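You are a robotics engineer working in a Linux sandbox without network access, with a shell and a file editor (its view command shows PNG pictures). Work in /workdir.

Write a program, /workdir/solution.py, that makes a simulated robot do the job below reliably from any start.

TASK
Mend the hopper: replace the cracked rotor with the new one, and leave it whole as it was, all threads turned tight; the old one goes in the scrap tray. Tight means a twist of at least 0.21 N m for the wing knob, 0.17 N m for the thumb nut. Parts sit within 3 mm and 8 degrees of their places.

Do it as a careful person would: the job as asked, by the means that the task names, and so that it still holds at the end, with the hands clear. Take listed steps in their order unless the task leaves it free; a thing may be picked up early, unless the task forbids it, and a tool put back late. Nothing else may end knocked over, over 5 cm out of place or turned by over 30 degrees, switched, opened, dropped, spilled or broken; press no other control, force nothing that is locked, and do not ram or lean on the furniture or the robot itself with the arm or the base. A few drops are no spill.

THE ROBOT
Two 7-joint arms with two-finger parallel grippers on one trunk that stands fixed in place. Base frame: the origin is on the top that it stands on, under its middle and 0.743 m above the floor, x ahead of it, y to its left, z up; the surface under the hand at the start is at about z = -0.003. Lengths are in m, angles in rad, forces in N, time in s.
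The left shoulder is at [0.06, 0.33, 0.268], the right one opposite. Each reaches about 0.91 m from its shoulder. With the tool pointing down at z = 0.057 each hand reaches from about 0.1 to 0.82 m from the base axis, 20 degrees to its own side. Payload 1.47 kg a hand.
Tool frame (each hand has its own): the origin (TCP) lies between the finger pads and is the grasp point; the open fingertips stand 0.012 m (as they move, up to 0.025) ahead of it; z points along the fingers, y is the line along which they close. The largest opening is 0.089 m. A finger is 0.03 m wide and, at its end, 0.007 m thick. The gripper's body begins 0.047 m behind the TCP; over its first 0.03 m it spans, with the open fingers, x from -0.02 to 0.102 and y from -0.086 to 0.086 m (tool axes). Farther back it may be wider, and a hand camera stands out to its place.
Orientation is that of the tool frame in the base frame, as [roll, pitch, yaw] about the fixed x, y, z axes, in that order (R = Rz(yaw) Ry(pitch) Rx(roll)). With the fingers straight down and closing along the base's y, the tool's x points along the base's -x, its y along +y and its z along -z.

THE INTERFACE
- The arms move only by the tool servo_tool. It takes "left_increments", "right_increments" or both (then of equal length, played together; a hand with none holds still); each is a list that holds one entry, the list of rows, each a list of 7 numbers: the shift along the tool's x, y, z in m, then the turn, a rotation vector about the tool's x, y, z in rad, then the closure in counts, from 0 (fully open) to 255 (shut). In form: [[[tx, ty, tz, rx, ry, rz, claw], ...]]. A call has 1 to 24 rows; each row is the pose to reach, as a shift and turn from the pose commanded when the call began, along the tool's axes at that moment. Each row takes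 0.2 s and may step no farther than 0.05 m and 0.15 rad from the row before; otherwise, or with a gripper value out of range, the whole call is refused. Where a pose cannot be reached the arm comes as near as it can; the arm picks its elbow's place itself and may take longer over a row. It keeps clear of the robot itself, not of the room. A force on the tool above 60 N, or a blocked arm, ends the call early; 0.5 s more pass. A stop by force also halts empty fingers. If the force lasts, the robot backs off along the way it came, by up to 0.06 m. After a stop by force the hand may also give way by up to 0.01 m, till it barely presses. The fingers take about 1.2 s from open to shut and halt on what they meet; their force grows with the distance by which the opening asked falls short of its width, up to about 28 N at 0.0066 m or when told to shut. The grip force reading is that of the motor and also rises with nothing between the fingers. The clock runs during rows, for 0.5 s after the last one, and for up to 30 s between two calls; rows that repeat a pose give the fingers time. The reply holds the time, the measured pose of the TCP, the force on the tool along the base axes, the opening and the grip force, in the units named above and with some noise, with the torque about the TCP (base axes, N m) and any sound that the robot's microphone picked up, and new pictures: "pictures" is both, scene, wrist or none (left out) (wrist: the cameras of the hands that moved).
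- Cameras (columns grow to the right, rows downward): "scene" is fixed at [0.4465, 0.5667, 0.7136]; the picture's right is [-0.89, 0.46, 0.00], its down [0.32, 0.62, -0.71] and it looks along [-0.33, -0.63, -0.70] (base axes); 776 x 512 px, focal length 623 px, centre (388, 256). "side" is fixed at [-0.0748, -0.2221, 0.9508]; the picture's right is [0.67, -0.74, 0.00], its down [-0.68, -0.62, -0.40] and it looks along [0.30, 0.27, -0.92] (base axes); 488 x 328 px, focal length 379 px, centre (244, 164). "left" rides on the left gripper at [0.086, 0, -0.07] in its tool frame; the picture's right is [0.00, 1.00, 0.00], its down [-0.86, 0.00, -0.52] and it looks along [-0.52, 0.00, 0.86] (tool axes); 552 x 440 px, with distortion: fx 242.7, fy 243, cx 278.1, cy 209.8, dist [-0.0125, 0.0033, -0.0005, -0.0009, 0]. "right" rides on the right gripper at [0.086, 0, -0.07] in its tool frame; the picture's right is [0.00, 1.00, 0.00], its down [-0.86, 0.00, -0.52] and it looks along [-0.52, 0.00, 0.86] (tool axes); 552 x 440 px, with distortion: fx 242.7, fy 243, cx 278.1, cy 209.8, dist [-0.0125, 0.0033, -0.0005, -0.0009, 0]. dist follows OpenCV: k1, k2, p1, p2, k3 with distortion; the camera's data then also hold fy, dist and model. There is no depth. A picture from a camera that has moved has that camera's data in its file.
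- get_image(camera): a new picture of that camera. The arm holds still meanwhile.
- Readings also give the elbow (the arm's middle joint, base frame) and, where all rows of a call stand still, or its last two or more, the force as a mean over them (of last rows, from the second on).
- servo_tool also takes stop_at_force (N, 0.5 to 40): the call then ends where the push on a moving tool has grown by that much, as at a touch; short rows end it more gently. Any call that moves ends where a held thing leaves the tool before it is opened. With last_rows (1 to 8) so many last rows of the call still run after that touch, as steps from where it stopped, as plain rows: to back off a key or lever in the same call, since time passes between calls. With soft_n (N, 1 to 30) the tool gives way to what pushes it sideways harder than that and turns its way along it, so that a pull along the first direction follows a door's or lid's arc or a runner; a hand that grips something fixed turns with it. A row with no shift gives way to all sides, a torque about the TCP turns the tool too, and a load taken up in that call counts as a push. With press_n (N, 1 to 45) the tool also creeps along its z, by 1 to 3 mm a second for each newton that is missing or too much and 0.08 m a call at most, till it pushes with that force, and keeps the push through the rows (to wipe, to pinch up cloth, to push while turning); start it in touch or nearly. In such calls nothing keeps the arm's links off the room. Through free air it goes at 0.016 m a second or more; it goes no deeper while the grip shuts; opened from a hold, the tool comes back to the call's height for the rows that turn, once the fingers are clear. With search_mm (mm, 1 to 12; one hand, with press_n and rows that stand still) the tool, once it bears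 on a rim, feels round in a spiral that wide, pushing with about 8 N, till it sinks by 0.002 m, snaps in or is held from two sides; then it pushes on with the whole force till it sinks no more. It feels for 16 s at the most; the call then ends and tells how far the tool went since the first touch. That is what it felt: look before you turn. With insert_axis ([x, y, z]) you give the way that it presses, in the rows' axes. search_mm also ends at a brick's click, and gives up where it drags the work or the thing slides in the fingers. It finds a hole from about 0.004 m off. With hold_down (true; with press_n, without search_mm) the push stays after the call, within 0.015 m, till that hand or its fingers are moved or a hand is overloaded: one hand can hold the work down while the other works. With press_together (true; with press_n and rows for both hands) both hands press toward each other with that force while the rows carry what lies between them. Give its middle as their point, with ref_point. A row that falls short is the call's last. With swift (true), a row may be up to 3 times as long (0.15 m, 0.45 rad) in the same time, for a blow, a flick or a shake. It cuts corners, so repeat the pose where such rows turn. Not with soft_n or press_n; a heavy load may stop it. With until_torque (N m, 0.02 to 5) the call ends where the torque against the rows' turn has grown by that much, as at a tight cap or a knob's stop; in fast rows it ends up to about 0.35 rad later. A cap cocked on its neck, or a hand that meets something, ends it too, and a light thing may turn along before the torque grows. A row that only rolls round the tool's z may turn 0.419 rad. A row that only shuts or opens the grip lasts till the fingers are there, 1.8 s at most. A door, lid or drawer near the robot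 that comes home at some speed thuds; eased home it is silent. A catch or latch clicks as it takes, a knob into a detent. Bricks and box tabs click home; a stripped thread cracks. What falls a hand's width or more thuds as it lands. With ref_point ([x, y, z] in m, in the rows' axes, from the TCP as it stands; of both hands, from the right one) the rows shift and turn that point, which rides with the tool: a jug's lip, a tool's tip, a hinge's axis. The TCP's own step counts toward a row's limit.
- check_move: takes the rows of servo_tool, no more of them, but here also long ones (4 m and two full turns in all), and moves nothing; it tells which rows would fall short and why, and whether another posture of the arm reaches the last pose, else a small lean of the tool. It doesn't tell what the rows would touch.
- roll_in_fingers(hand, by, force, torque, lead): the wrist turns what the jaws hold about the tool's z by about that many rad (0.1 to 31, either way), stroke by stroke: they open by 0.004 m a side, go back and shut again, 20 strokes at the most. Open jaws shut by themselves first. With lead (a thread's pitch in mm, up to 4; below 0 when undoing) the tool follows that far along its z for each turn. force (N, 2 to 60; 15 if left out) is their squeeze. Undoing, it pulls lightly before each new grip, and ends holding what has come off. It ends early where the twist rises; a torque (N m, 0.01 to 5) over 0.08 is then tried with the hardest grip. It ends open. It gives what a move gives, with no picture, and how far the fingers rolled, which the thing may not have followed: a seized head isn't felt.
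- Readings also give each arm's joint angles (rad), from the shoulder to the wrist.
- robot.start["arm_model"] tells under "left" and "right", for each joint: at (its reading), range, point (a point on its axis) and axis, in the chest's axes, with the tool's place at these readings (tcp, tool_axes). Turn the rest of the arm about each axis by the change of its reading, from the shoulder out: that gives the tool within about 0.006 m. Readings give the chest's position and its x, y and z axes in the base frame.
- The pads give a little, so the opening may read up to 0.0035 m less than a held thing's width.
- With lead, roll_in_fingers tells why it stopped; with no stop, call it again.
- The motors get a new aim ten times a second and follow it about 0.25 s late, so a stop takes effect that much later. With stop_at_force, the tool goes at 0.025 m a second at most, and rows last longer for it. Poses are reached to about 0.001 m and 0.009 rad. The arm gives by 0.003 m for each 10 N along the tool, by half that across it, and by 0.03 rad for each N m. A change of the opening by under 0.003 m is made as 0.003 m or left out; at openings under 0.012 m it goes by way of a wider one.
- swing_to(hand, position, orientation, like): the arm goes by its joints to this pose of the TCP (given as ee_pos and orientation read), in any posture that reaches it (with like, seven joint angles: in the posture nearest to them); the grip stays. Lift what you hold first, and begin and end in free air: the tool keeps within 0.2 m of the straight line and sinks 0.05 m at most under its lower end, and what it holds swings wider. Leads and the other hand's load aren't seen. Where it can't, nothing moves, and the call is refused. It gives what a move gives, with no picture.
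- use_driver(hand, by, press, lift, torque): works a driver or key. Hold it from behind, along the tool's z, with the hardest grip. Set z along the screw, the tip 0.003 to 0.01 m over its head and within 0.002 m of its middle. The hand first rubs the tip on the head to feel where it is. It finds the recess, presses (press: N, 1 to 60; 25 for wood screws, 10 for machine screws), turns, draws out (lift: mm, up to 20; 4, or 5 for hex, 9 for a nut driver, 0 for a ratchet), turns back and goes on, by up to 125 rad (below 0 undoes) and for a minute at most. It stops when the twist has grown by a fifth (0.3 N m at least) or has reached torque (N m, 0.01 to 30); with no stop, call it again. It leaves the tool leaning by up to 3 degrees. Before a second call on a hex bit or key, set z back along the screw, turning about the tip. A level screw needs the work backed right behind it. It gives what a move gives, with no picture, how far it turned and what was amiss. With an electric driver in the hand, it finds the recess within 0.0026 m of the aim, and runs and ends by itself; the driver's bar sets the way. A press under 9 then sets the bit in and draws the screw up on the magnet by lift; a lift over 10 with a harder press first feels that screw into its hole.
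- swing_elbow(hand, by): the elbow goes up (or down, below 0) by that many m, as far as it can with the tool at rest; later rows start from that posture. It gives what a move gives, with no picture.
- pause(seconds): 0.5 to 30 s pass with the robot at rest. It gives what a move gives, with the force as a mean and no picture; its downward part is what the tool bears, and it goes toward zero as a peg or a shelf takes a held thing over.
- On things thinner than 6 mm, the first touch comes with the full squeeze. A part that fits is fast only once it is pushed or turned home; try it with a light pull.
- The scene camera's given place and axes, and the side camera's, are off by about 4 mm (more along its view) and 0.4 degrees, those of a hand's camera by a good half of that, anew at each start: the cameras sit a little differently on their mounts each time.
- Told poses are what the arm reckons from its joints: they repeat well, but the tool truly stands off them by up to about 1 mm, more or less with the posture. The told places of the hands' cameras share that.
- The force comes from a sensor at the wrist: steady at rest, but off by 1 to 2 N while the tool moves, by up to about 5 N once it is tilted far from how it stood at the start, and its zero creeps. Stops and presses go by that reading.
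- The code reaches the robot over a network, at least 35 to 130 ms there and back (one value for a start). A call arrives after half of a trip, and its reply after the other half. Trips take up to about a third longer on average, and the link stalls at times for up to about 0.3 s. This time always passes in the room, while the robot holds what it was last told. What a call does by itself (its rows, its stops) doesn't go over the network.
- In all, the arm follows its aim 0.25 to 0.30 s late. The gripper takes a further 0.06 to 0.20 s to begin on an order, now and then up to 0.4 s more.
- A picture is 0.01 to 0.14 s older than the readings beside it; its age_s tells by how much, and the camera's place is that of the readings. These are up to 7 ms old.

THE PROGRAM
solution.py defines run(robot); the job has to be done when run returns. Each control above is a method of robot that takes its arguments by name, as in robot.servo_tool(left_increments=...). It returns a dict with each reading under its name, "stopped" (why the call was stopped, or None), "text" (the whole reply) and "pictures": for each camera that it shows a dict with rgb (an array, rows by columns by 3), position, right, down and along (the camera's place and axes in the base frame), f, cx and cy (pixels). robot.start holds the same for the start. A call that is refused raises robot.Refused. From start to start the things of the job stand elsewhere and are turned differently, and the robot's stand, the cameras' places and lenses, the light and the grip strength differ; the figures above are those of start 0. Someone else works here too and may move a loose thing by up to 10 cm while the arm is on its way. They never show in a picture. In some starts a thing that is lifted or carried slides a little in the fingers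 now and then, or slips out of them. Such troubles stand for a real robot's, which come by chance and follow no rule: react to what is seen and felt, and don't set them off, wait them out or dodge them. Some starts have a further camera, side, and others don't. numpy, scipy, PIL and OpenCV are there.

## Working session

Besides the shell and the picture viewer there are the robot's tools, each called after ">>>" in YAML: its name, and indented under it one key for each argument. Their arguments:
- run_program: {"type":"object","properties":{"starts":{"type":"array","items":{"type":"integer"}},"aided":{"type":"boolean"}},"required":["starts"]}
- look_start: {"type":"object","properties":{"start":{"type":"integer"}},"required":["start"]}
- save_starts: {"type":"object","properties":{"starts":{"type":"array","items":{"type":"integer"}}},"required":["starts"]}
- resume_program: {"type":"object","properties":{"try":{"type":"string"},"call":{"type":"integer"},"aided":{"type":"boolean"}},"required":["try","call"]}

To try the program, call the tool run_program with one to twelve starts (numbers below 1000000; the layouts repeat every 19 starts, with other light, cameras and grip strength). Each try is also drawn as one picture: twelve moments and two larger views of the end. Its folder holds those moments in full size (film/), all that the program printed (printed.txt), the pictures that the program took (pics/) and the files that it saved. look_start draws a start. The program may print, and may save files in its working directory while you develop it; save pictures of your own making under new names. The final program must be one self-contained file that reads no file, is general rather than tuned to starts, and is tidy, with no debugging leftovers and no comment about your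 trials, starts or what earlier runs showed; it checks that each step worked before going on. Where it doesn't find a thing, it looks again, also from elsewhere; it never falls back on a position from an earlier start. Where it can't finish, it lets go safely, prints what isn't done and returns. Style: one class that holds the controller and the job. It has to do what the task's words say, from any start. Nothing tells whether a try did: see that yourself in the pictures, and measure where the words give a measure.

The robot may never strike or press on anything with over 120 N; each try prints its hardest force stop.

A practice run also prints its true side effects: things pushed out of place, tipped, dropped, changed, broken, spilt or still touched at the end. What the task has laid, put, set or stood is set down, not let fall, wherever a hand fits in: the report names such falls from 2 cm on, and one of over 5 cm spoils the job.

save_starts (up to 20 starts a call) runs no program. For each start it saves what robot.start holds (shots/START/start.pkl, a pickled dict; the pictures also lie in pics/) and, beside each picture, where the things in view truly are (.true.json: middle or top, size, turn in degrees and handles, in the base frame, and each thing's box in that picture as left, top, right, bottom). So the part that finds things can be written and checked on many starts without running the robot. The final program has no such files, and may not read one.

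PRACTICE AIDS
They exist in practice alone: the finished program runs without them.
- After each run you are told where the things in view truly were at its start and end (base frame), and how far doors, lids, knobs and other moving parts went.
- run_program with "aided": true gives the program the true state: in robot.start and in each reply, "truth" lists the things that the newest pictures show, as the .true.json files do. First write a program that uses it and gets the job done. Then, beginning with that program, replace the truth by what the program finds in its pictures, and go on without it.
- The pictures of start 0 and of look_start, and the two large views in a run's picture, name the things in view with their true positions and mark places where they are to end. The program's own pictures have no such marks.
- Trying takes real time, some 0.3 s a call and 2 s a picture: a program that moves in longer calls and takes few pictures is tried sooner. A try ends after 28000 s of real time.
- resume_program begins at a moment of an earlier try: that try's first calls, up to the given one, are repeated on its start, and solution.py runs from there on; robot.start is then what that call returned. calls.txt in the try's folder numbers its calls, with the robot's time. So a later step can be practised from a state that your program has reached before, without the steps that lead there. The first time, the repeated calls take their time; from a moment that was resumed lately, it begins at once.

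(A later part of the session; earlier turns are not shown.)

```bash
cd /workdir && sed -n 880,1350p dev/core.py
```

```text
            plan.score += 0.1 * plan.width - 0.004 * self.rest(part, plan.grip)[0] - 0.002 * abs(lean)
            plans.append(plan)
        return max(plans, key=lambda plan: plan.score)

    def rest(self, part, grip):
        """How a part held like this is best laid down: quarter turns off upright, and its pose."""
        wanted = np.arctan2(grip[2, 0], -grip[2, 2])
        if abs(grip[2, 1]) < 0.5 and LEANS[0] - 0.15 < wanted < LEANS[1]:
            return 0, frame()
        options = [(abs(n), (wanted + n * np.pi / 2 - LEANS[0]) % (2 * np.pi) + LEANS[0])
                   for n in (0, 1, -1, 2)] if abs(grip[2, 1]) < 0.5 else [(1, 0)]
        quarters, lean = next(option for option in options if option[1] < LEANS[1] + 0.42)
        tool = downward((0, 0, 0), 0) @ leaning(min(lean, LEANS[1]))
        pose = tool @ inv(grip)
        corners = apply(tool, np.array([(PAD, 0, TIP), (-PAD, 0, TIP)]))
        lowest = np.r_[corners, self.cloud(part, pose)][:, 2].min()
        return quarters, frame((*-pose[:2, 3], -lowest)) @ pose

    def barred(self, hand, tool):
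        return any(hand == other and apart(pose, tool) < 0.03
                   and norm(turn_of(inv(pose) @ tool)) < 0.18 for other, pose in self.out_of_reach)

    def best_turn(self, pose, turns, grip, *work):
        """Of the ways to turn a gripped part about the plumb line, the one that suits the arm best."""
        poses = [frame(pose[:3, 3], (0, 0, turn)) @ frame(-pose[:3, 3]) @ pose for turn in turns]
        scores = [self.rate(self.hand, pose @ grip, *work) for pose in poses]
        return max(scores), poses[np.argmax(np.array(scores) > max(scores) - 0.0002)]

    def free_spot(self, part, grip, hands):
        """A pose for a gripped part on bare table, near by and in easy reach of these hands."""
        spots = np.mgrid[0.2:0.56:0.02, -0.34:0.62:0.02].reshape(2, -1).T
        solids = np.r_[self.stand(), self.solids(self.all_but(self.held))]
        room = (beside(spots[:, None], solids) - solids[:, 2]).min(axis=1)
        room = np.minimum(room, self.on_map(self.room, spots)) - self.radius(part)
        cost = norm(spots - part.pose[:2, 3], axis=1) + 10 * np.maximum(0.04 - room, 0)
        for hand in hands:
            reach = norm(spots - self.arms[hand].points[0, :2], axis=1)
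            cost += 10 * np.maximum(abs(reach - 0.46) - 0.2, 0)
        options, (_, rest) = [], self.rest(part, grip)
        for _ in range(25):
            spot = spots[cost.argmin()]
            score, pose = self.best_turn(frame((*spot, self.table)) @ rest, angles_round(12), grip)
            options.append((score - 0.03 * cost.min(), pose))
            if score > 0.025:
                break
            cost[norm(spots - spot, axis=1) < 0.045] = np.inf
        return max(options, key=lambda option: option[0])[1]

    # ---- Looking over the table ----

    def survey(self):
        for self.hand in HANDS:
            self.move(at_least(self.tool(), 0.42))
        self.park()
        self.hand = "left"
        self.set_gap(FULL_GAP)
        views = self.look_round(downward(place, np.pi) for place in SURVEY)
        self.discover_hopper(views)
        self.discover_tray(views)
        self.new.pose = frame((0.25, 0.1, self.table))
        if self.search([self.new], views, 0.5) < GOOD_MATCH:
            raise RuntimeError("the new rotor is not to be seen")
        self.map_table(views)
        views += self.look_round(self.round_hopper())
        self.feel_table()
        self.calibrate(views, scale_doubt=0.02)
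        self.discover_tray(views)
        self.fit([self.new], views, ON_TABLE)
        self.map_table(views)

    def look_round(self, poses):
        pictures = []
        for pose in poses:
            self.travel(pose)
            pictures.append(self.picture())
        arm = self.arms[self.hand]
        if arm.white is None:
            upper = [view.rgb[:len(view.rgb) // 2:4, ::4].reshape(-1, 3) for view in pictures]
            arm.white = 2 * np.median(np.vstack(upper), axis=0).astype(np.float32)
        return [self.develop(view) for view in pictures]

    def round_hopper(self):
        x, y = self.base.pose[:2, 3]
        heading = np.arctan2(*(self.arms[self.hand].points[0, :2] - (x, y))[::-1])
        for turn in (-1.6, 0, 1.6):
            poses = [downward((x, y, z), heading + turn + more)
                     for z in (0.2, 0.25, 0.3) for more in (0, 0.4, -0.4)]
            yield max(poses, key=lambda pose: round(self.rate(self.hand, pose), 2))

    def calibrate(self, views, scale_doubt=0.0):
        if self.fit(self.hopper(), views, ON_TABLE + CAMERA_DOUBT + [scale_doubt], 12) < GOOD_MATCH:
            raise RuntimeError("the hopper does not match its pictures")
        self.arms[self.hand].calibrated = True

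    def assemble(self, pose, parts):
        self.base.pose, self.base.seated = pose, True
        for part in parts:
            part.pose, part.seated = self.seat(part), True

    def discover_hopper(self, views):
        """Find the bowl's rim, which tells the place and size, then how the hopper is turned."""
        rim = make_thing("rim", [self.bowl.outline[:60]], [], 360)
        found = []
        for self.scale in np.arange(0.0009, 0.00122, 0.00004):
            rim.pose = frame((0.3, 0.05, self.table + self.scale * self.bowl.seat[2]))
            found.append((*self.candidates([rim], views, 0.4, 0.003)[0], self.scale))
        _, motion, self.scale = max(found, key=lambda candidate: candidate[0])
        self.assemble(frame((0.3, 0.05, self.table)) @ motion, (self.bowl, *self.nuts))
        self.shift(self.hopper(), self.candidates(self.hopper(), views, 0.006, 0.003)[0][1])
        doubt = [0.004, 0.004, 0.006, 0, 0, 0.1] + CAMERA_DOUBT + [0.04]
        if self.fit(self.hopper(), views, doubt, 8) < GOOD_MATCH:
            raise RuntimeError("the hopper is not to be seen")
        self.assemble(self.base.pose, (self.knob, self.old))
        self.table = self.base.pose[2, 3]

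    def discover_tray(self, views):
        """The tray is the largest patch that is yellow in most views."""
        step, height = 0.0015, 0.022
        cells = np.moveaxis(np.mgrid[0:0.6:step, -0.5:0.6:step], 0, -1)
        patch = True
        for level in (0.008, height):
            layers = [self.flatten(view, cells, self.table + level) for view in views]
            yellow = sum(seen & (colours[..., YELLOW] > 0.2) for colours, seen in layers)
            patch &= yellow > 0.6 * sum(seen for _, seen in layers)
        labels, _ = ndimage.label(ndimage.binary_opening(patch, iterations=2))
        areas = np.bincount(labels.ravel(), minlength=2)[1:] * step ** 2
        if areas.max() < 0.01:
            raise RuntimeError("the scrap tray is not to be seen")
        middle, sides, angle = cv2.minAreaRect(cells[labels == 1 + areas.argmax()].astype(np.float32))
        self.things = self.all_but(self.tray)
        self.tray = make_tray(*np.array([*sides, 2 * height]) / 2 / self.scale)
        self.tray.pose = frame((*middle, self.table)) @ spin(np.radians(angle))
        self.things.append(self.tray)

    def map_table(self, views):
        """Bare table is smooth and grey over wide stretches, and adjoins the known things."""
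        cells = MAP_CORNER + MAP_STEP * np.moveaxis(np.indices(MAP_CELLS), 0, -1)
        solids = np.r_[self.stand(), self.solids(self.things)]
        to_known = (beside(cells[:, :, None], solids) - solids[:, 2]).min(axis=2)
        bare, disc = to_known < 0.025, cv2.getStructuringElement(cv2.MORPH_ELLIPSE, (21, 21))
        for view in views:
            grey, *tints = cv2.split(cv2.GaussianBlur(view.colours, (0, 0), 1.2))
            plain = cv2.morphologyEx(grey, cv2.MORPH_GRADIENT, np.ones((3, 3))) < 0.02
            plain &= np.abs(tints).max(axis=0) < 0.12 * grey ** 2
            stretches = ndimage.label(cv2.erode(cv2.medianBlur(plain * view.mask, 3), disc))[0]
            pixels = self.project(view, np.dstack([cells, np.full(MAP_CELLS, self.table)]))
            labels = self.sample(cv2.dilate(stretches.astype(np.uint16), disc), pixels, nearest=True)
            bare |= (labels > 0) & np.isin(labels, labels[to_known < 0.005])
        clutter = ndimage.binary_opening(~bare, iterations=2, border_value=1)
        tall = ndimage.binary_opening(clutter & (cells[..., 0] > 0.15), np.ones((13, 13)))
        distance = ndimage.distance_transform_edt
        self.room, self.tall_room = (MAP_STEP * (distance(~taken) - distance(taken))
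                                     for taken in (clutter, tall))

    def feel_table(self):
        """Touch bare table with the shut fingers, and set everything at that height."""
        self.set_gap(0.012)
        grip = downward((0, 0, TIP), 0)
        goal = self.free_spot(self.knob, grip, {self.hand}) @ grip
        self.travel(raised(goal, 0.04))
        if abs(self.touch_down(goal, 0.016)) > 0.015:
            raise RuntimeError("the table is not where it seems to be")
        rise = self.tool()[2, 3] - TIP - self.table
        self.table += rise
        for thing in self.things:
            thing.pose = raised(thing.pose, rise)

    # ---- Seeing ----

    def picture(self):
        self.note(self.robot.pause(seconds=0.5))
        self.arms[self.hand].weights.append(self.read("ft_force")[2])
        shot = self.robot.get_image(camera=self.hand)["pictures"][self.hand]
        camera = frame(shot["position"])
        camera[:3, :3] = np.transpose([shot["right"], shot["down"], shot["along"]])
        return Record(rgb=shot["rgb"], camera=camera, focal=(shot["f"], shot.get("fy", shot["f"])),
                      centre=(shot["cx"], shot["cy"]), lens=shot.get("dist", np.zeros(5)),
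                      arm=self.arms[self.hand], tool=self.tool(), gap=self.read("finger_gap"))

    def develop(self, view):
        """Add to a picture its colour channels, and a mask of what the hand leaves in sight."""
        red, green, blue = cv2.split(cv2.GaussianBlur(view.rgb / view.arm.white, (0, 0), 0.6))
        view.colours = np.dstack([np.sqrt((red + green + blue) / 3 + 0.02), blue - red,
                                  (red + green) / 2 - blue, red - (green + blue) / 2])
        mask, inner = np.ones(view.rgb.shape[:2], np.uint8), view.gap / 2 + 0.002
        tip = TIP - 0.0135 * (view.gap / FULL_GAP) ** 3.5
        blocks = [((-0.016, 0.016), (inner, inner + 0.006), (-0.02, tip)),
                  ((-0.016, 0.016), (inner, inner + 0.013), (-0.03, tip - 0.028)),
                  ((-0.018, 0.018), (inner, inner + 0.022), (-0.055, tip - 0.048)),
                  ((-0.02, 0.02), (0, 0.086), (-0.07, -0.044))]
        for side, block in product((1, -1), blocks):
            corners = self.project(view, apply(view.tool, np.array([*product(*block)]) * (1, side, 1)))
            cv2.fillConvexPoly(mask, cv2.convexHull(corners.round().astype(np.int32)), 0)
        view.mask = cv2.erode(mask, np.ones((5, 5)), borderValue=0)
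        return view

    def snap(self):
        return self.develop(self.picture())

    @staticmethod
    def project(view, points, nudge=np.eye(4)):
        local = apply(inv(view.camera @ view.arm.mount @ nudge), points)
        x, y = (local[..., axis] / np.maximum(local[..., 2], 0.01) for axis in (0, 1))
        k1, k2, p1, p2, k3 = view.lens
        square = np.minimum(x * x + y * y, 4)
        radial = 1 + square * (k1 + square * (k2 + square * k3))
        bent = [x * radial + 2 * p1 * x * y + p2 * (square + 2 * x * x),
                y * radial + 2 * p2 * x * y + p1 * (square + 2 * y * y)]
        return np.stack(bent, axis=-1) * view.focal + view.centre

    @staticmethod
    def sample(image, pixels, nearest=False):
        mode = cv2.INTER_NEAREST if nearest else cv2.INTER_LINEAR
        return cv2.remap(image, pixels.astype(np.float32), None, mode)

    def flatten(self, view, cells, height):
        """A picture's colours on a level grid, and which of its cells are in sight."""
        pixels = self.project(view, np.dstack([cells, np.full(cells.shape[:2], height)]))
        return self.sample(view.colours, pixels), self.sample(view.mask, pixels, nearest=True) > 0

    def all_but(self, *some):
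        return [thing for thing in self.things if not any(thing is other for other in some)]

    def hopper(self):
        return [thing for thing in self.things if thing.seated]

    def radius(self, thing):
        return self.scale * norm(thing.outline[:, :2], axis=1).max()

    def middle(self, part):
        return apply(part.pose, self.scale * np.array([0, 0, part.middle]))

    def cloud(self, part, pose):
        clouds = [points for points, _ in part.lumps] or [part.outline[:, [0, 1, 5]]]
        return apply(pose, self.scale * np.vstack(clouds))

    def shift(self, things, motion, growth=0.0):
        """Move things together, turning them about the foot of the first."""
        origin = things[0].pose[:3, 3].copy()
        for thing in things:
            spread = frame(growth * (thing.pose[:3, 3] - origin) - origin)
            thing.pose = frame(origin) @ motion @ spread @ thing.pose
        self.scale *= 1 + growth

    def outline(self, things):
        """Feet, tops and normals of the things' outlines in the base frame, colours and signs."""
        feet, tops = (np.vstack([apply(t.pose, self.scale * t.outline[:, [0, 1, column]])
                                 for t in things]) for column in (4, 5))
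        normals = np.vstack([t.outline[:, 2:4] @ t.pose[:3, :2].T for t in things])
        colours, signs = np.vstack([t.outline[:, 6:] for t in things]).astype(int).T
        return feet, tops, normals, colours, signs

    def rims(self, thing, view):
        """Rows along an upright thing's outline: point, tangent, normal, top, colour, sign."""
        feet, tops, normals, colours, signs = self.outline([thing])
        facing = (normals * (view.camera[:3, 3] - tops)).sum(axis=1, keepdims=True) * thing.pose[2, 2] > 0
        return np.c_[np.where(facing, feet, tops), np.cross(thing.pose[:3, 2], normals), normals,
                     np.maximum(feet, tops)[:, 2], colours, signs]

    def silhouette(self, thing, view):
        """The same rows along the silhouette of a thing's lumps, however it lies."""
        sight = apply(inv(thing.pose), view.camera[:3, 3])
        rows, hulls = [], []
        for cloud, face in thing.lumps:
            if face and face * sight[2] < 0.4 * norm(sight):
                continue
            cloud = apply(thing.pose, self.scale * cloud)
            pixels = self.project(view, cloud).astype(np.float32)
            order = cv2.convexHull(pixels, returnPoints=False).ravel()
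            loop = np.r_[order, order[0]]
            run = np.r_[0, np.cumsum(norm(np.diff(pixels[loop], axis=0), axis=1))]
            shares = angles_round(12 if face else 32) / (2 * np.pi)
            points, ahead = (np.transpose([np.interp((shares + more) * run[-1], run, values)
                                           for values in cloud[loop].T]) for more in (0.01, 0.011))
            normals = (points - cloud.mean(axis=0)) * (-100 if face else 100)
            rows.append(np.c_[points, 1e4 * (ahead - points), normals, points[:, 2],
                              np.tile((thing.colour, 1, face), (len(points), 1))])
            hulls += [] if face else [pixels[order]]
        rows = np.vstack(rows)
        free = [max(cv2.pointPolygonTest(hull, pixel, True) for hull in hulls) < 0.1
                for pixel in self.project(view, rows[:, :3]).tolist()]
        return rows[free | (rows[:, -1] != 0), :-1]

    def hidden(self, points, tops, eye, but=()):
        """Which points lie behind a solid that is taller than their own edge."""
        solids = self.solids(t for t in self.all_but(*but) if t.pose is not None and not t.astray)
        slopes = (eye - points)[:, :2] / np.maximum(eye[2] - points[:, 2:], 1e-3)
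        levels = np.linspace(solids[:, 3], solids[:, 4], 4)[:, None]
        rises = np.maximum(np.minimum(levels, eye[2]) - points[:, 2:], 0.002)
        out = beside(points[:, None, :2] + rises[..., None] * slopes[:, None], solids)
        return ((solids[:, 4] > tops[:, None] + 0.0025) & (out.min(axis=0) < solids[:, 2] + 0.001)
                & (out.max(axis=0) > solids[:, 5])).any(axis=1)

    def match(self, things, view, reach):
        """For each point of the outlines, the edge in the picture within reach (pixels) of it."""
        rows = np.vstack([(self.silhouette if t.lumps else self.rims)(t, view) for t in things])
        points, tangents, normals = np.split(rows[:, :9], 3, axis=1)
        colours, signs = rows[:, 10:].astype(int).T
        pixels = self.project(view, points)
        along = self.project(view, points + 1e-4 * tangents) - pixels
        along /= norm(along, axis=1, keepdims=True) + 1e-12
        across = along[:, ::-1] * (1, -1)
        outward = self.project(view, points + 1e-4 * normals) - pixels
        across *= np.sign((across * outward).sum(axis=1, keepdims=True))
        seen = self.sample(view.mask, pixels[None], nearest=True)[0] > 0
        seen &= ~self.hidden(points, rows[:, 9], view.camera[:3, 3], [t for t in things if t.lumps])

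        offsets, each = np.arange(-reach - 1.5, reach + 1.51, 0.5), np.arange(len(points))
        lines = pixels[:, None] + offsets[:, None] * across[:, None]
        profiles = sum(self.sample(view.colours, lines + side * along[:, None])[each, :, colours]
                       for side in (-1, 0, 1)) / 3
        steps, offsets = profiles[:, :-4] - profiles[:, 4:], offsets[3:-3]
        steps = np.where(signs[:, None], steps * signs[:, None], abs(steps))
        before, here, after = steps[:, :-2], steps[:, 1:-1], steps[:, 2:]
        peaks = np.where((here >= before) & (here > after) & (here > 0.02), here, 0)
        best = each, np.argmax(np.sqrt(peaks) / (1 + (offsets / reach) ** 2), axis=1)
        bend = np.minimum(before[best] - 2 * here[best] + after[best], -1e-6)
        miss = offsets[best[1]] + 0.25 * np.clip((before[best] - after[best]) / bend, -1, 1)
        return Record(view=view, points=points, across=across, seen=seen, miss=miss,
                      edges=pixels + miss[:, None] * across,
                      weights=seen * peaks[best] / (peaks[best] + 0.04))

    def fit(self, things, views, doubt, reach=6):
        """Move things together till their outlines lie on edges; give the share that does.

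        The doubt may go on, after the pose, with the camera's mount and the scale.
        """
        doubt = np.r_[doubt, np.zeros(13 - len(doubt))]
        units = np.diag(doubt)[doubt > 0]
        total = np.zeros(len(units))
        for reach in np.geomspace(reach, 2, 5):
            matches = [self.match(things, view, reach) for view in views]
            origin = things[0].pose[:3, 3]
            misses = self.misses(matches, origin, np.zeros(13))
            slopes = np.transpose([(self.misses(matches, origin, 1e-3 * unit) - misses) / 1e-3
                                   for unit in units])
            strengths = np.concatenate([match.weights for match in matches])
            step = np.zeros(len(units))
            for width in np.geomspace(reach / 2, max(0.4, reach / 8), 10):
                weighted = slopes.T * strengths / (1 + ((misses + slopes @ step) / width) ** 2)
                step = -np.linalg.solve(weighted @ slopes + np.eye(len(units)), weighted @ misses + total)
            total += step
            change = step @ units
            self.shift(things, frame(change[:3], change[3:6]), change[12])
            views[0].arm.mount = views[0].arm.mount @ frame(change[6:9], change[9:12])
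        matches = [self.match(things, view, 2) for view in views]
        slack = 2 if things[0] is self.tray else 0.9
        hits = sum(((match.weights > 0) & (abs(match.miss) < slack)).sum() for match in matches)
        return hits / max(sum(match.seen.sum() for match in matches), 25)

    def misses(self, matches, origin, change):
        motion, nudge = frame(origin + change[:3], change[3:6]), frame(change[6:9], change[9:12])
        misses = []
        for match in matches:
            points = apply(motion, (1 + change[12]) * (match.points - origin))
            misses.append(((self.project(match.view, points, nudge) - match.edges) * match.across).sum(1))
        return np.concatenate(misses)

    def candidates(self, things, views, span, step=0.002):
        """The level motions, up to span, that lay the outlines best along edges, with scores."""
        _, tops, normals, colours, _ = self.outline(things)
        origin = things[0].pose[:3, 3]
        spokes, normals = (tops - origin)[:, :2] @ (1, 1j) / step, normals[:, :2] @ (1, 1j)
        rim, half = int(abs(spokes).max()) + 2, int(span / step)
        cells = origin[:2] + step * (np.moveaxis(np.indices([2 * (rim + half) + 1] * 2), 0, -1) - rim - half)
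        layers, layer_of = np.unique(np.c_[tops[:, 2].round(3), colours], axis=0, return_inverse=True)
        fields = np.zeros((len(layers), *cells.shape[:2]), np.complex64)
        for (field, (height, colour)), view in product(zip(fields, layers), views):
            flat, seen = self.flatten(view, cells, height)
            down, right = np.gradient(cv2.GaussianBlur(flat[..., int(colour)], (0, 0), 1))
            slope = (down + 1j * right) * ndimage.binary_erosion(seen, iterations=2)
            field += slope ** 2 / (abs(slope) ** 2 + 0.015 ** 2)
        count = int(np.ceil(2 * np.pi / things[0].symmetry * rim / 2))
        turns = (np.arange(count) - count // 2) * 2 * np.pi / things[0].symmetry / count
        scores = np.zeros((count, 2 * half + 1, 2 * half + 1), np.float32)
        for score, rotor in zip(scores, np.exp(1j * turns)):
            for layer, spoke, normal in zip(layer_of.ravel(), spokes * rotor, normals * rotor):
                row, column = rim + round(spoke.real), rim + round(spoke.imag)
                window = fields[layer, row:row + len(score), column:column + len(score)]
                score += (window * np.complex64(np.conj(normal) ** 2)).real
        best = scores.max(axis=0)
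        peaks = np.argwhere(best == ndimage.maximum_filter(best, 9))
        peaks = sorted(map(tuple, peaks), key=lambda peak: -best[peak])[:5]
        return [(best[peak], frame((*step * (np.array(peak) - half), 0))
                 @ spin(turns[scores[:, peak[0], peak[1]].argmax()])) for peak in peaks]

    def search(self, things, views, span):
        """Put things where they match best within span, if they match well; give how well."""
        before = [thing.pose for thing in things]
        best = self.fit(things, views, ON_TABLE) * self.plausible(things[0])
        poses = [thing.pose for thing in things]
        if best < 0.7:
            self.restore(things, before)
            for _, motion in self.candidates(things, views, span):
                self.restore(things, before)
                self.shift(things, motion)
                quality = self.fit(things, views, ON_TABLE)
                if quality > best and self.plausible(things[0]):
                    best, poses = quality, [thing.pose for thing in things]
        self.restore(things, poses if best >= GOOD_MATCH else before)
        return best

    @staticmethod
    def restore(things, poses):
        for thing, pose in zip(things, poses):
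            thing.pose = pose

    def plausible(self, thing):
        """A thing is not where its twin is known to be."""
        return not any(other is not thing and other.pose is not None
                       and np.array_equal(other.outline, thing.outline)
                       and apart(other.pose, thing.pose) < 1.8 * self.radius(thing) for other in self.things)

    def locate(self, thing, view):
        """Bring the place of a thing, or of the hopper that it sits on, up to date."""
        if not thing.seated:
            return self.search([thing], [view], 0.12) >= GOOD_MATCH
        plain = [part for part in self.hopper() if part is not self.knob]
        knob = inv(self.base.pose) @ self.knob.pose
        if self.search(plain, [view], 0.12) < GOOD_MATCH:
            return False
        for part in (self.base, self.bowl):
            if self.bowl.seated:
                self.fit([part], [view], 0.1 * np.array(ON_TABLE), 3)
        if self.knob.seated:
            self.knob.pose = self.base.pose @ knob
        return True

    def find(self, thing):
        """Look for a thing from several places, first round where it last was."""
        x, y = thing.pose[:2, 3]
        places = [(x, y, 0.22), (x + 0.06, y, 0.3), *SURVEY]
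        for place in places:
            poses = [downward(place, heading) for heading in angles_round(8)]
            pose = max(poses, key=lambda pose: self.rate(self.hand, pose))
            if self.rate(self.hand, pose) > 0:
                self.travel(pose)
                if self.locate(thing, self.snap()):
                    return
        raise RuntimeError(f"the {thing.name} is not to be seen")

    def best_of(self, thing, views, guesses, doubt, reach=6):
        """Fit a thing from several first guesses; leave it at the best, and give how good it is."""
        results = []
        for thing.pose in guesses:
            results.append((self.fit([thing], views, doubt, reach), thing.pose))
        quality, thing.pose = max(results, key=lambda result: result[0])
        return quality

    def see_held(self, view):
        """Measure how the held part sits in the fingers; it may have slid or tipped in them."""
        part = self.held
        turns = (0, 0.18, -0.18, 0.36, -0.36) if part.symmetry < 100 else (0,)
        guesses = [part.pose @ spin(turn) for turn in turns]
        quality, pose = self.best_of(part, [view], guesses, ON_TABLE), part.pose
        if quality < 0.9 or apart(pose, guesses[0]) > 0.0015:
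            slides = [frame(view.tool[:3, :3] @ (x, 0, z))
                      for x in (0, 0.005, -0.005, 0.01, -0.01) for z in (0, 0.007)]
            guesses = [pose] + [slide @ guess for slide in slides for guess in guesses]
            freely = self.best_of(part, [view], guesses, IN_HAND, 10)
            change = inv(pose) @ part.pose
            if freely > quality and (abs(change[2, 3]) > 0.002 or change[2, 2] < 0.9985
                                     or freely > quality + 0.2):
                quality, pose = freely, part.pose
        if quality >= GOOD_MATCH:
            self.grip = inv(pose) @ view.tool
        part.pose = view.tool @ inv(self.grip)


def run(robot):
    HopperMender(robot).mend()
```

```bash
cd /workdir/dev && cat debug.py build.sh ed.py off.py sm.py sv.py t2.py lg.sh t3.py t4.py
```

```text
# ======== development layer ========
import pickle, time, os, sys, traceback
NAMES = {'hopper': 'hopper base', 'bowl': 'hopper bowl', 'new rotor': 'rotor'}
_print = print
def print(*a):
    open('log.txt', 'a').write('PRINT ' + ' '.join(map(str, a)) + '\n')
    if a[0].startswith(('Not done', 'The hopper')): _print(a[0][:50])
class Spy:
    def __init__(s, robot): s.r, s.start, s.Refused, s.n, s.m, s.truth, s.last = robot, robot.start, robot.Refused, 0, None, [], None
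    def __getattr__(s, name):
        def call(**kw):
            if s.n > 1700: raise SystemError('watchdog')
            s.n += 1; who = [f.name for f in traceback.extract_stack()[:-1] if f.name not in ('play', 'move', 'picture', 'snap', 'wrapped')][-1]
            try: r = getattr(s.r, name)(**kw)
            except s.Refused as e: s.m.log(f'  !! {name} refused: {e}'); raise
            h = s.m.hand
            if name == 'get_image': s.truth = r.get('truth', [])
            elif name == 'check_move':
                if 'every row' not in r['text']: s.m.log('  !! check ' + r['text'][:300].replace('\n', ' | '))
            elif name != 'pause':
                st = (r['stopped'] or '').replace('stopped in row', 'SR').replace('the force on the tool changed by as much as was asked', 'force').replace(f' ({h} hand)', '').split('; the commanded')[0]
                ex = [l for l in r['text'].split('\n') if l and not l.startswith(('left_', 'right_', 'chest', 't:', 'stopped', 'head')) and 'joints allow' not in l]
                R = Rotation.from_euler('xyz', r[h + '_orientation']).as_matrix()
                s.m.log(f"  #{s.n} {r['t']:.0f}s {who} {h[0]} {(np.array(r[h+'_ee_pos'])*1000).round(1).tolist()} y{np.degrees(heading_of(R)):.0f} F{r[h+'_ft_force']} Tz{r[h+'_torque'][2]} g{r[h+'_finger_gap']*1000:.1f}/{r[h+'_gripper_force']} {st} {'!! ' + str(ex) if ex else ''}".replace(', ', ','))
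            return r
        return call
class Dev(HopperMender):
    def __init__(s, robot):
        super().__init__(robot); robot.m = s; s.nview = 0
    def log(s, t):
        with open('log.txt', 'a') as f: f.write(t + '\n')
    def state(s): return {k: v for k, v in s.__dict__.items() if k not in ('robot', 'reply')}
    def attempt(s, text, step, *a):
        s.log(f'== {text} (call {s.robot.n})'); pickle.dump(s.state(), open(f'state_{s.robot.n}.pkl', 'wb'))
        def wrapped(*a):
            try: step(*a)
            except (RuntimeError, s.robot.Refused) as e: s.log(f'!! TROUBLE {e}'); raise
        return super().attempt(text, wrapped, *a)
    def picture(s):
        v = super().picture(); s.nview += 1; v.n = s.nview; v.truth = s.robot.truth
        os.makedirs('v', exist_ok=True); d = dict(v.__dict__); d['rgb'] = cv2.imencode('.png', v.rgb)[1]
        pickle.dump((s.state(), d), open(f'v/{v.n}.pkl', 'wb')); return v
    def err(s, t, v):
        T = [x for x in v.truth if x['name'] == NAMES.get(t.name, t.name) and 'centre' in x]
        if not T: return f'{t.name} at {(t.pose[:3,3]*1000).round()} no truth'
        hgt = t.solids[:, 4].max() * s.scale if t.name != 'wing knob' else 19.7 * s.scale; c = apply(t.pose, np.array([0, 0, hgt / 2]))
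        x = min(T, key=lambda x: norm(c - x['centre'])); p = 360 / t.symmetry
        return f"{t.name} err {((c - x['centre'])*1000).round(1).tolist()} {(np.degrees(heading_of(t.pose)) - x['yaw'] + p/2) % p - p/2:.1f}d tilt {np.degrees(np.arccos(min(1,t.pose[2,2]))):.0f}/{x['tilt']}".replace(', ', ',')
    def fit(s, things, views, *a, **k):
        q = super().fit(things, views, *a, **k); s.qs = getattr(s, 'qs', []) + [round(float(q), 2)]; return q
    def locate(s, t, v, *a, **k):
        s.qs = []; p = t.pose; ok = super().locate(t, v, *a, **k)
        s.log(f" v{v.n} locate {'' if ok else '!! FAILED '}{s.err(t, v)} moved {apart(p, t.pose)*1000:.1f} q{s.qs[:12]}"); return ok
    def see_held(s, v, *a, **k):
        s.qs = []; g = s.grip; r = super().see_held(v, *a, **k); d = (inv(s.grip) - inv(g))[:3, 3]
        s.log(f" v{v.n} held {s.err(s.held, v)} slid {(d*1000).round(1).tolist()} q{s.qs[0]}/{max(s.qs)}/{len(s.qs)}"); return r
    def calibrate(s, views, *a, **k):
        s.qs = []; super().calibrate(views, *a, **k); m = s.arms[s.hand].mount
        s.log(f" cal {s.hand} {s.err(s.base, views[-1])} q{s.qs} table {s.table*1000:.1f} s {s.scale*1000:.3f} mount {(m[:3,3]*1000).round(1)} {np.degrees(turn_of(m)).round(2)}")
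    def wrench(s, *a):
        t = super().wrench(*a); s.log(' twists ' + ' '.join(f'{x*100:.0f}' for x in t)); return t
    def lower_to(s, h):
        r = super().lower_to(h); s.log(f" lower {r*1000:.1f}"); return r
    def choose_grasp(s, part, *a, **k):
        p = super().choose_grasp(part, *a, **k); T = part.pose @ p.grip
        s.log(f" plan {part.name} {p.hand} score {p.score*1000:.0f} head {np.degrees(heading_of(T)):.0f} lean {np.degrees(np.arccos(np.clip(-T[2,2],-1,1))):.0f}"); return p
def resumed(robot, path):
    spy = Spy(robot); m = Dev.__new__(Dev); m.__dict__.update(pickle.load(open(path, 'rb'))); m.robot, m.reply, spy.m = spy, robot.start, m
    spy.n = int(path.split('_')[-1][:-4]); return m
def run(robot):
    m = Dev(Spy(robot))
    try: m.mend(); m.log('END ' + str([(t['name'], t['centre'], t['tilt']) for c in ('scene', 'left') for t in robot.get_image(camera=c).get('truth', []) if t.get('tilt', 0) > 3]))
    except Exception: m.log(traceback.format_exc()); raise
#!/bin/bash
cd /workdir; cat dev/core.py dev/debug.py $@ > solution.py; python -m py_compile solution.py; python -m pyflakes dev/core.py 2>/dev/null
import re
class Ed:
    def __init__(s, f='/workdir/dev/core.py'): s.f=f; s.t=open(f).read()
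    def sub(s, a, b, n=1):
        assert s.t.count(a)>=1 and (n==0 or s.t.count(a)==n), (s.t.count(a), a); s.t=s.t.replace(a,b); return s
    def method(s, name, text):
        """replace a whole method (text may hold several, or be empty)"""
        m=re.search(r'(    @staticmethod\n)?    def %s\(.*?(?=\n    def |\n    @|\n    # ----|\n\ndef )'%name, s.t, re.S); assert m, name
        s.t=s.t[:m.start()]+(text.strip('\n')+'\n' if text.strip() else '')+s.t[m.end()+(0 if text.strip() else 1):]; return s
    def func(s, name, text):
        m=re.search(r'^def %s\(.*?(?=\n\n(def |class |# ))'%name, s.t, re.S|re.M); assert m, name
        s.t=s.t[:m.start()]+text.strip('\n')+'\n'+s.t[m.end():]; return s
    def save(s): open(s.f,'w').write(s.t)
"""offline helpers"""
import sys; sys.path.insert(0,'/workdir/dev')
import pickle, glob, time
from core import *
from common import truth, start
from mont import mont
class FakeRobot:
    class Refused(Exception): pass
    def __init__(s, st): s.start = start(st)
def old_view(m, p):
    h = p['cam']; cam = frame(p['position']); cam[:3,:3] = np.transpose([p['right'], p['down'], p['along']]); r = p['prev']
    return Record(rgb=p['rgb'], camera=cam, focal=(p['f'], p['fy']), centre=(p['cx'], p['cy']), lens=p['dist'], arm=m.arms[h],
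                  tool=frame(r[h+'_ee_pos'], Rotation.from_euler('xyz', r[h+'_orientation']).as_rotvec()), gap=r[h+'_finger_gap'])
def yaw(T): return np.degrees(np.arctan2(T[1,0], T[0,0]))
def draw(m, things, v, k=2, crop=None, text=''):
    im = cv2.resize((255 * (v.rgb[:, :, ::-1] / 255.) ** 0.7).astype(np.uint8), None, fx=k, fy=k, interpolation=cv2.INTER_CUBIC)
    for t in things:
        if t.pose is None: continue
        M = m.match([t], v, 2); uv = M.edges - M.miss[:, None] * M.across
        for p, w, s, o in zip(uv, M.weights, M.seen, M.miss):
            if s: cv2.circle(im, tuple(((p + .5) * k - .5).round().astype(int)), 1, (0, 255, 0) if w > 0 and abs(o) < .9 else (0, 0, 255), -1)
    if crop: im = im[int(crop[1]*k):int(crop[3]*k), int(crop[0]*k):int(crop[2]*k)].copy()
    cv2.putText(im, text, (3, 14), 0, 0.5, (0, 255, 255), 1)
    return im
def load(run, n):
    """(mender, view) as they were when picture n of a run was taken"""
    st, d = pickle.load(open(f'/workdir/runs/{run}/v/{n}.pkl', 'rb'))
    m = HopperMender.__new__(HopperMender); m.__dict__.update(st); d['rgb'] = cv2.imdecode(d['rgb'], 1); v = Record(**d)
    if v.arm.white is None: v.arm.white = 2 * np.median(v.rgb[:220].reshape(-1, 3), axis=0).astype(np.float32)
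    return m, m.develop(v)
def upgrade(m):
    """give an old state the present models"""
    new = {t.name: t for t in (make_base(), make_bowl(), make_knob(), make_nut(1), make_rotor('cracked rotor'), make_rotor('new rotor'))}
    for t in m.things:
        n = new.get(t.name) or make_tray(*abs(t.outline[:, :2]).max(0), t.outline[0, 5])
        for k, x in n.__dict__.items():
            if k not in t.__dict__ or k in ('outline', 'solids', 'lumps', 'width', 'tip_height', 'grips'): setattr(t, k, x)
    return m
_load = load
def load(run, n):
    m, v = _load(run, n); return upgrade(m), v
"""sm.py NNN : compact summary of a batch"""
import sys,glob,re
for f in sorted(glob.glob(f'/workdir/runs/{sys.argv[1]}*/log.txt'),key=lambda f:int(re.findall(r'start(\d+)',f)[0])):
    L=open(f).read().split('\n'); out=[]; n=0
    for l in L:
        k=re.match(r'  #(\d+)',l); n=k[1] if k else n
        if l.startswith('!! TROUBLE'): out.append(l[11:].replace('the ','')[:38])
        elif 'heard' in l: out.append(f'#{n} '+l.split('heard')[1][:12])
        elif 'refused' in l or 'out of reach,' in l or 'Error' in l or l.startswith('DROP'): out.append(f'#{n} '+l.split('!!')[-1][:60])
        elif l.startswith('END') and l!='END []': out.append(l)
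        k=re.search(r'(v\d+) held (.*) err (\S+) (\S+)d tilt (\S+) slid (\[.*\]) (.*)',l)
        if k and (max(map(abs,eval(k[3])))>1.9 or max(map(abs,eval(k[6])))>2.5): out.append(' '.join(k.groups()).replace(', ',','))
    o=[]
    for x in out:
        if o and o[-1][0]==x: o[-1][1]+=1
        else: o.append([x,1])
    tw=[l.split()[1:] for l in L if l.startswith(' twists')]; tw=[t for t in tw if max(map(int,t[-6:]))>8]
    print(re.findall(r'start(\d+)',f)[0]+':','; '.join(x+(f' x{c}' if c>1 else '') for x,c in o[:14]))
    if len(sys.argv)>2: print('    low',' '.join(l.split()[1] for l in L if l.startswith(' lower'))[:150],'| tw',' / '.join(f'({len(t)}) '+' '.join(t[-5:]) for t in tw))
"""sv.py run n1,n2,.. [k] [crop] : show views with the state's outlines"""
from off import *
k = float(sys.argv[3]) if len(sys.argv) > 3 else 1
crop = eval(sys.argv[4]) if len(sys.argv) > 4 else None
ims = []
for n in sys.argv[2].split(','):
    run = sys.argv[1]
    if ':' in n: s, n = n.split(':'); run = run.split('start')[0] + 'start' + s
    m, v = load(run, n); ims.append(draw(m, m.things, v, k, crop, f'{run} v{n}'))
mont(ims, '/tmp/m.png', min(len(ims), max(1, 1700 // ims[0].shape[1])))
from off import *
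def world(st):
    m = HopperMender(FakeRobot(st)); T={t['name']:t for t in truth(st)}; b=T['hopper base']
    m.scale=b['size'][0]/228.2; m.table=b['foot_top_z'][0]
    P=lambda t: frame((*t['centre'][:2],m.table))@spin(np.radians(t['yaw']))
    m.assemble(P(b),(m.bowl,*m.nuts,m.knob,m.old)); m.new.pose=P(T['rotor'])
    m.tray=make_tray(*np.array(T['scrap tray']['size'])*(.5,.5,1)/m.scale); m.tray.pose=P(T['scrap tray']); m.things.append(m.tray)
    cells = MAP_CORNER + MAP_STEP * np.moveaxis(np.indices(MAP_CELLS), 0, -1); L=T['leaflet']
    q=apply(inv(P(L)),np.dstack([cells,np.zeros(MAP_CELLS)])); taken=(abs(q[...,0])<L['size'][0]/2)&(abs(q[...,1])<L['size'][1]/2)|(cells[...,0]>.56)|(cells[...,1]<-.5)|(cells[...,1]>.64)
    d=ndimage.distance_transform_edt; m.room=m.tall_room=MAP_STEP*(d(~taken)-d(taken)); return m
def desc(m,part,p):
    T=part.pose@p.grip; ob='B' if m.bowl.seated and apart(T@frame((.086,0,0)),m.base.pose)<.05 else ''
    lean=np.degrees(np.arccos(-T[2,2].clip(-1,1)))
    return f"{p.hand[0].upper()}{p.score*1000:.0f}{ob}"+(f'/{lean:.0f}' if lean>1 else '')
if __name__=='__main__':
  for st in range(19):
    m=world(st); t0=time.time(); out=[]
    for part in (*m.nuts,m.bowl,m.knob,m.old):
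        p=m.choose_grasp(part); s=desc(m,part,p); m.hand=p.hand; m.held,m.grip,part.seated=part,p.grip,False
        if part is m.old: sc,part.pose=m.best_turn(m.tray.pose,angles_round(12),m.tray); s+=f'>{sc*1000:.0f}'
        else: q=m.free_spot({m.hand}); s+=f'>{apart(q,part.pose)*100:.0f}cm'; part.pose=q
        m.held=None; out.append(s)
    out.append('|')
    for part in (m.new,m.knob,m.bowl,*m.nuts):
        pr={}
        for hand, (number, grip) in product(HANDS, enumerate(part.grips)):
            pr[hand, number] = max(m.rate(hand, m.seat(part) @ m.grip_frame(part, grip, turn), part, 1) for turn in part.seat_turns)
        p=m.choose_grasp(part,prospects=pr); s=desc(m,part,p)+f'({max(pr.values())*1000:.0f})'
        if p.score < min(0.005, max(pr.values()) - 0.01): s+=' RESTAGE '+desc(m,part,m.choose_grasp(part))
        out.append(s); m.assemble(m.base.pose,[part])
    print(st,' '.join(out),f'{time.time()-t0:.0f}s')
#!/bin/bash
# summary lines of a log
grep -v '^  #' /workdir/runs/$1/log.txt | cut -c1-${2:-170}
from off import *
import re, os
def cases(name):
    out=[]
    for f in sorted(glob.glob('/workdir/runs/025_*/log.txt')):
        for l in open(f):
            k=re.match(r' v(\d+) (held|locate) '+name,l)
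            if k and '/180' not in l:
                m,v=load(f.split('/')[-2],k[1]); c=[t for t in m.things if t.name==name]
                p=min(c,key=lambda t:apart(t.pose,v.tool))
                if apart(p.pose,v.tool)>0.01 or (p.seated and name=='thumb nut'): continue
                q=m.best_of(p,[v],[p.pose@spin(a) for a in ((0,.2,-.2,.4,-.4) if name=='wing knob' else (0,))],ON_TABLE)
                if q>0.35: out.append((m,v,p,k[2]))
    return out
def nut(x): return [(lathed((x[0]-.5, x[1]),(x[0], x[1]+.5), (x[0], x[2]-.5),(x[0]-.5, x[2])), 0), (lathed((5.7, 0), (5.7, 6)), 0),(lathed((x[3], 14.1)), 1), (lathed((2.85, 0)), -1)]
def knob(x): return [(lathed((x[0], 0), (x[0], x[1]), (7, x[2]), (2.5, 19.7)), 0),(np.array([*product((-x[3], x[3]), (-x[4], x[4]), (x[5], x[6]))]), 0), (lathed((2.85, 0)), -1)]
if __name__=='__main__':
  for name,f,x0 in (('thumb nut',nut,[11.2,4.9,14.1,2.85]),('wing knob',knob,[9.85,16.7,18.6,19.1,3,3.5,16.3])):
    C=cases(name)[::2]; x=np.array(x0,float)
    def score(x):
        qs=[]
        for m,v,p,kind in C:
            if x is not None: p.lumps=f(x)
            qs.append(m.fit([p],[v],ON_TABLE,3))
        return np.array(qs)
    t=time.time(); q=score(None); print(name,len(C),np.percentile(q,[0,10,50]).round(2),(time.time()-t)/len(C)); q=score(x)
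    for st in (.4,.2):
        for i in range(len(x)):
            for s in (st,-st):
                y=x.copy(); y[i]+=s; r=score(y)
                if r.mean()>q.mean()+.002: x,q=y,r; break
    print(x.round(2),np.percentile(q,[0,10,50]).round(2))
from off import *
import re
for f in sorted(glob.glob('/workdir/runs/024_start[09]/log.txt')):
    for l in open(f):
        k=re.match(r' v(\d+) held',l)
        if k:
            m,v=load(f.split('/')[-2],k[1]); p=m.held
            if p.name=='thumb nut': p.outline=make_nut(1).outline
            if p.name=='wing knob': p.outline=make_knob().outline
            g=m.grip; t=time.time(); m.see_held(v); d=(inv(m.grip)-inv(g))[:3,3]
            print(p.name,(d*1000).round(1),np.degrees(turn_of(g@inv(m.grip))).round(),round(time.time()-t,1))
```

```bash
cd /workdir && grep -n -B6 -A6 "TROUBLE" runs/025_start15/log.txt | head -40 | cut -c1-220; echo; grep -n -B5 -A3 "TROUBLE" runs/024_start9/log.txt | head -20 | cut -c1-220; ls runs/025_start15; du -sh runs; df -h . | tail -1; nproc
```

```text
148-  #171 426s is_fast l [146.4,51.3,91.0] y-137 F[0.2,-0.4,0.8] Tz0.0 g23.2/17.8  
149-  #172 427s is_fast l [146.6,51.4,92.2] y-137 F[0.2,-0.3,0.8] Tz-0.01 g23.2/17.5  
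150-  #173 428s is_fast l [146.5,51.1,92.7] y-137 F[0.2,-0.3,0.2] Tz-0.01 g23.2/17.8  
151-  #174 429s set_gap l [146.5,51.1,92.6] y-137 F[0.1,-0.5,0.4] Tz-0.01 g23.2/27.7  
152-  #175 430s take l [146.3,51.6,112.9] y-137 F[0.1,-0.4,0.3] Tz-0.01 g23.2/27.9  
153-  #176 432s take l [146.0,51.5,124.6] y-137 F[0.2,-0.3,0.6] Tz-0.02 g2.8/1.6 SR 2: the held thing left the tool 
154:!! TROUBLE the thumb nut slipped out of the fingers
155-PRINT Trying to take off the thumb nut: the thumb nut slipped out of the fingers
156-  #177 433s set_gap l [146.0,51.6,124.5] y-137 F[0.1,-0.4,0.7] Tz-0.01 g40.0/0.0  
157-  #178 434s withdraw l [146.0,51.8,190.6] y-137 F[-0.2,-0.7,0.7] Tz-0.01 g40.0/0.1  
158-  #179 435s set_gap l [145.8,51.6,190.4] y-137 F[0.2,-0.6,0.7] Tz-0.01 g40.0/0.0  
159-  #180 436s withdraw l [145.8,51.6,190.4] y-137 F[0.2,-0.5,0.5] Tz-0.01 g40.0/0.1  
160- plan thumb nut left score -12 head -15 lean 0
161-  #181 437s set_gap l [145.8,51.6,190.4] y-137 F[0.1,-0.6,0.7] Tz-0.02 g40.0/0.0  
162-  #182 442s swing l [146.1,51.9,150.2] y-15 F[0.2,-0.7,0.7] Tz-0.01 g40.0/0.0  
163-  #183 444s swing l [146.0,51.5,97.3] y-15 F[0.1,-0.7,0.7] Tz-0.01 g40.0/0.0  
164- v14 locate thumb nut err [0.7,0.2,-6.8] -0.0d tilt 0/180 moved 37.1 q[0.0, 0.68, 0.0, 0.0, 0.0, 0.05]
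165:!! TROUBLE the thumb nut has moved
166-PRINT Trying to take off the thumb nut: the thumb nut has moved
167-  #186 446s set_gap l [146.0,51.6,97.6] y-15 F[0.1,-0.7,0.6] Tz-0.01 g40.0/0.1  
168-  #187 447s withdraw l [145.8,51.5,189.9] y-15 F[0.5,-0.2,0.7] Tz-0.01 g40.0/0.1  
169-  #188 448s set_gap l [146.0,51.6,189.7] y-15 F[0.0,-0.8,0.6] Tz-0.01 g40.0/0.1  
170-  #189 449s withdraw l [146.0,51.6,189.7] y-15 F[0.2,-0.6,0.7] Tz-0.01 g40.0/0.0  
171- plan thumb nut left score -6 head -45 lean 0
172-  #190 450s set_gap l [146.0,51.6,189.7] y-15 F[0.1,-0.7,0.6] Tz-0.01 g40.0/0.1  
173-  #192 451s glide l [126.4,83.1,190.2] y-45 F[0.2,-0.5,0.6] Tz0.0 g40.0/0.0  
174-  #193 453s glide l [127.4,83.4,97.4] y-45 F[0.1,-0.4,0.4] Tz-0.02 g40.0/0.0  
175- v15 locate thumb nut err [0.7,-1.2,-6.8] -0.0d tilt 0/180 moved 1.3 q[0.77]
176-  #197 456s reach_for l [126.4,82.1,62.7] y-45 F[0.1,-0.6,0.6] Tz-0.01 g40.0/0.0  
177-  #198 458s reach_for l [126.7,81.6,30.8] y-45 F[0.2,-0.5,1.9] Tz-0.01 g40.0/0.3 SR 1: force 
178:!! TROUBLE the fingers met something over the thumb nut
179-PRINT Trying to take off the thumb nut: the fingers met something over the thumb nut
180-  #199 459s set_gap l [126.7,81.6,30.8] y-45 F[0.4,-0.6,1.5] Tz-0.01 g40.0/0.1  
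181-  #200 461s withdraw l [126.1,81.9,190.3] y-45 F[0.3,-0.9,0.1] Tz-0.02 g40.0/0.1  
182-  #201 462s set_gap l [126.1,81.7,190.2] y-45 F[0.3,-0.6,0.4] Tz-0.02 g40.0/0.0  
183-  #202 463s withdraw l [126.1,81.7,190.2] y-45 F[0.2,-0.7,0.5] Tz-0.02 g40.0/0.1  
184- plan thumb nut left score -6 head -45 lean 0
185-  #203 464s set_gap l [126.1,81.7,190.2] y-45 F[0.2,-0.6,0.5] Tz-0.01 g40.0/0.0  
186-  #205 466s glide l [127.2,82.0,97.4] y-45 F[0.4,-0.7,0.7] Tz-0.01 g40.0/0.1  
187- v16 locate thumb nut err [0.7,-1.2,-6.8] -0.0d tilt 0/180 moved 0.0 q[0.8]

301-  #323 769s swing l [297.3,366.9,103.2] y-165 F[-0.5,-0.3,-0.1] Tz0.0 g44.4/0.1  
302- v32 locate new rotor err [-0.3,-0.4,-0.1] -0.3d tilt 0/0 moved 0.1 q[0.97]
303-  #327 772s reach_for l [297.8,367.3,67.5] y-166 F[-0.2,-0.1,0.1] Tz0.0 g44.4/0.1  
304-  #328 774s reach_for l [298.0,367.8,32.7] y-166 F[-0.7,0.2,0.0] Tz0.0 g44.4/0.1  
305- v33 locate new rotor err [0.1,-0.6,-0.1] -0.2d tilt 0/0 moved 95.3 q[0.06, 0.8, 0.19, 0.19, 0.16, 0.12]
306:!! TROUBLE the new rotor is not between the fingers
307-PRINT Trying to fit the new rotor: the new rotor is not between the fingers
308-  #331 776s set_gap l [298.1,367.8,32.9] y-166 F[-0.6,-0.1,0.0] Tz0.0 g44.4/0.0  
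309-  #332 778s withdraw l [297.7,368.5,188.0] y-166 F[-0.5,0.1,0.4] Tz0.0 g44.4/0.1  
--
487-  #509 1086s set_gap r [367.3,202.6,26.4] y-135 F[-0.4,-0.4,0.1] Tz-0.01 g24.4/27.9  
488-  #510 1087s take r [367.4,202.0,46.8] y-135 F[-0.2,-0.2,-0.8] Tz-0.01 g24.4/28.4  
489-  #511 1088s take r [367.0,201.7,77.2] y-135 F[-0.2,-0.2,-1.2] Tz-0.01 g24.4/28.3  
490-  #512 1090s swing r [366.7,200.6,197.4] y-135 F[0.0,-0.3,-0.8] Tz-0.02 g24.4/28.3  
491-  #513 1091s swing r [267.3,221.0,199.6] y-119 F[-5.6,1.6,0.2] Tz-0.01 g0.0/22.5 stopped: the held thing left the tool !! ['heard: thud']
492:!! TROUBLE the thumb nut slipped out of the fingers
493-PRINT Trying to fit the thumb nut: the thumb nut slipped out of the fingers
494-  #514 1093s set_gap r [278.0,217.3,199.0] y-120 F[0.0,-0.2,-0.4] Tz0.0 g40.0/0.1  
495-  #515 1094s withdraw r [278.0,217.3,199.1] y-120 F[0.1,-0.1,-0.2] Tz-0.01 g40.0/0.0  
--
calls.txt
film
film.png
log.txt
pics
printed.txt
solution.py
state_0.pkl
state_110.pkl
state_238.pkl
state_40.pkl
v
2.3G	runs
/dev/vda        252G  3.9G   78G   5% /
2
```

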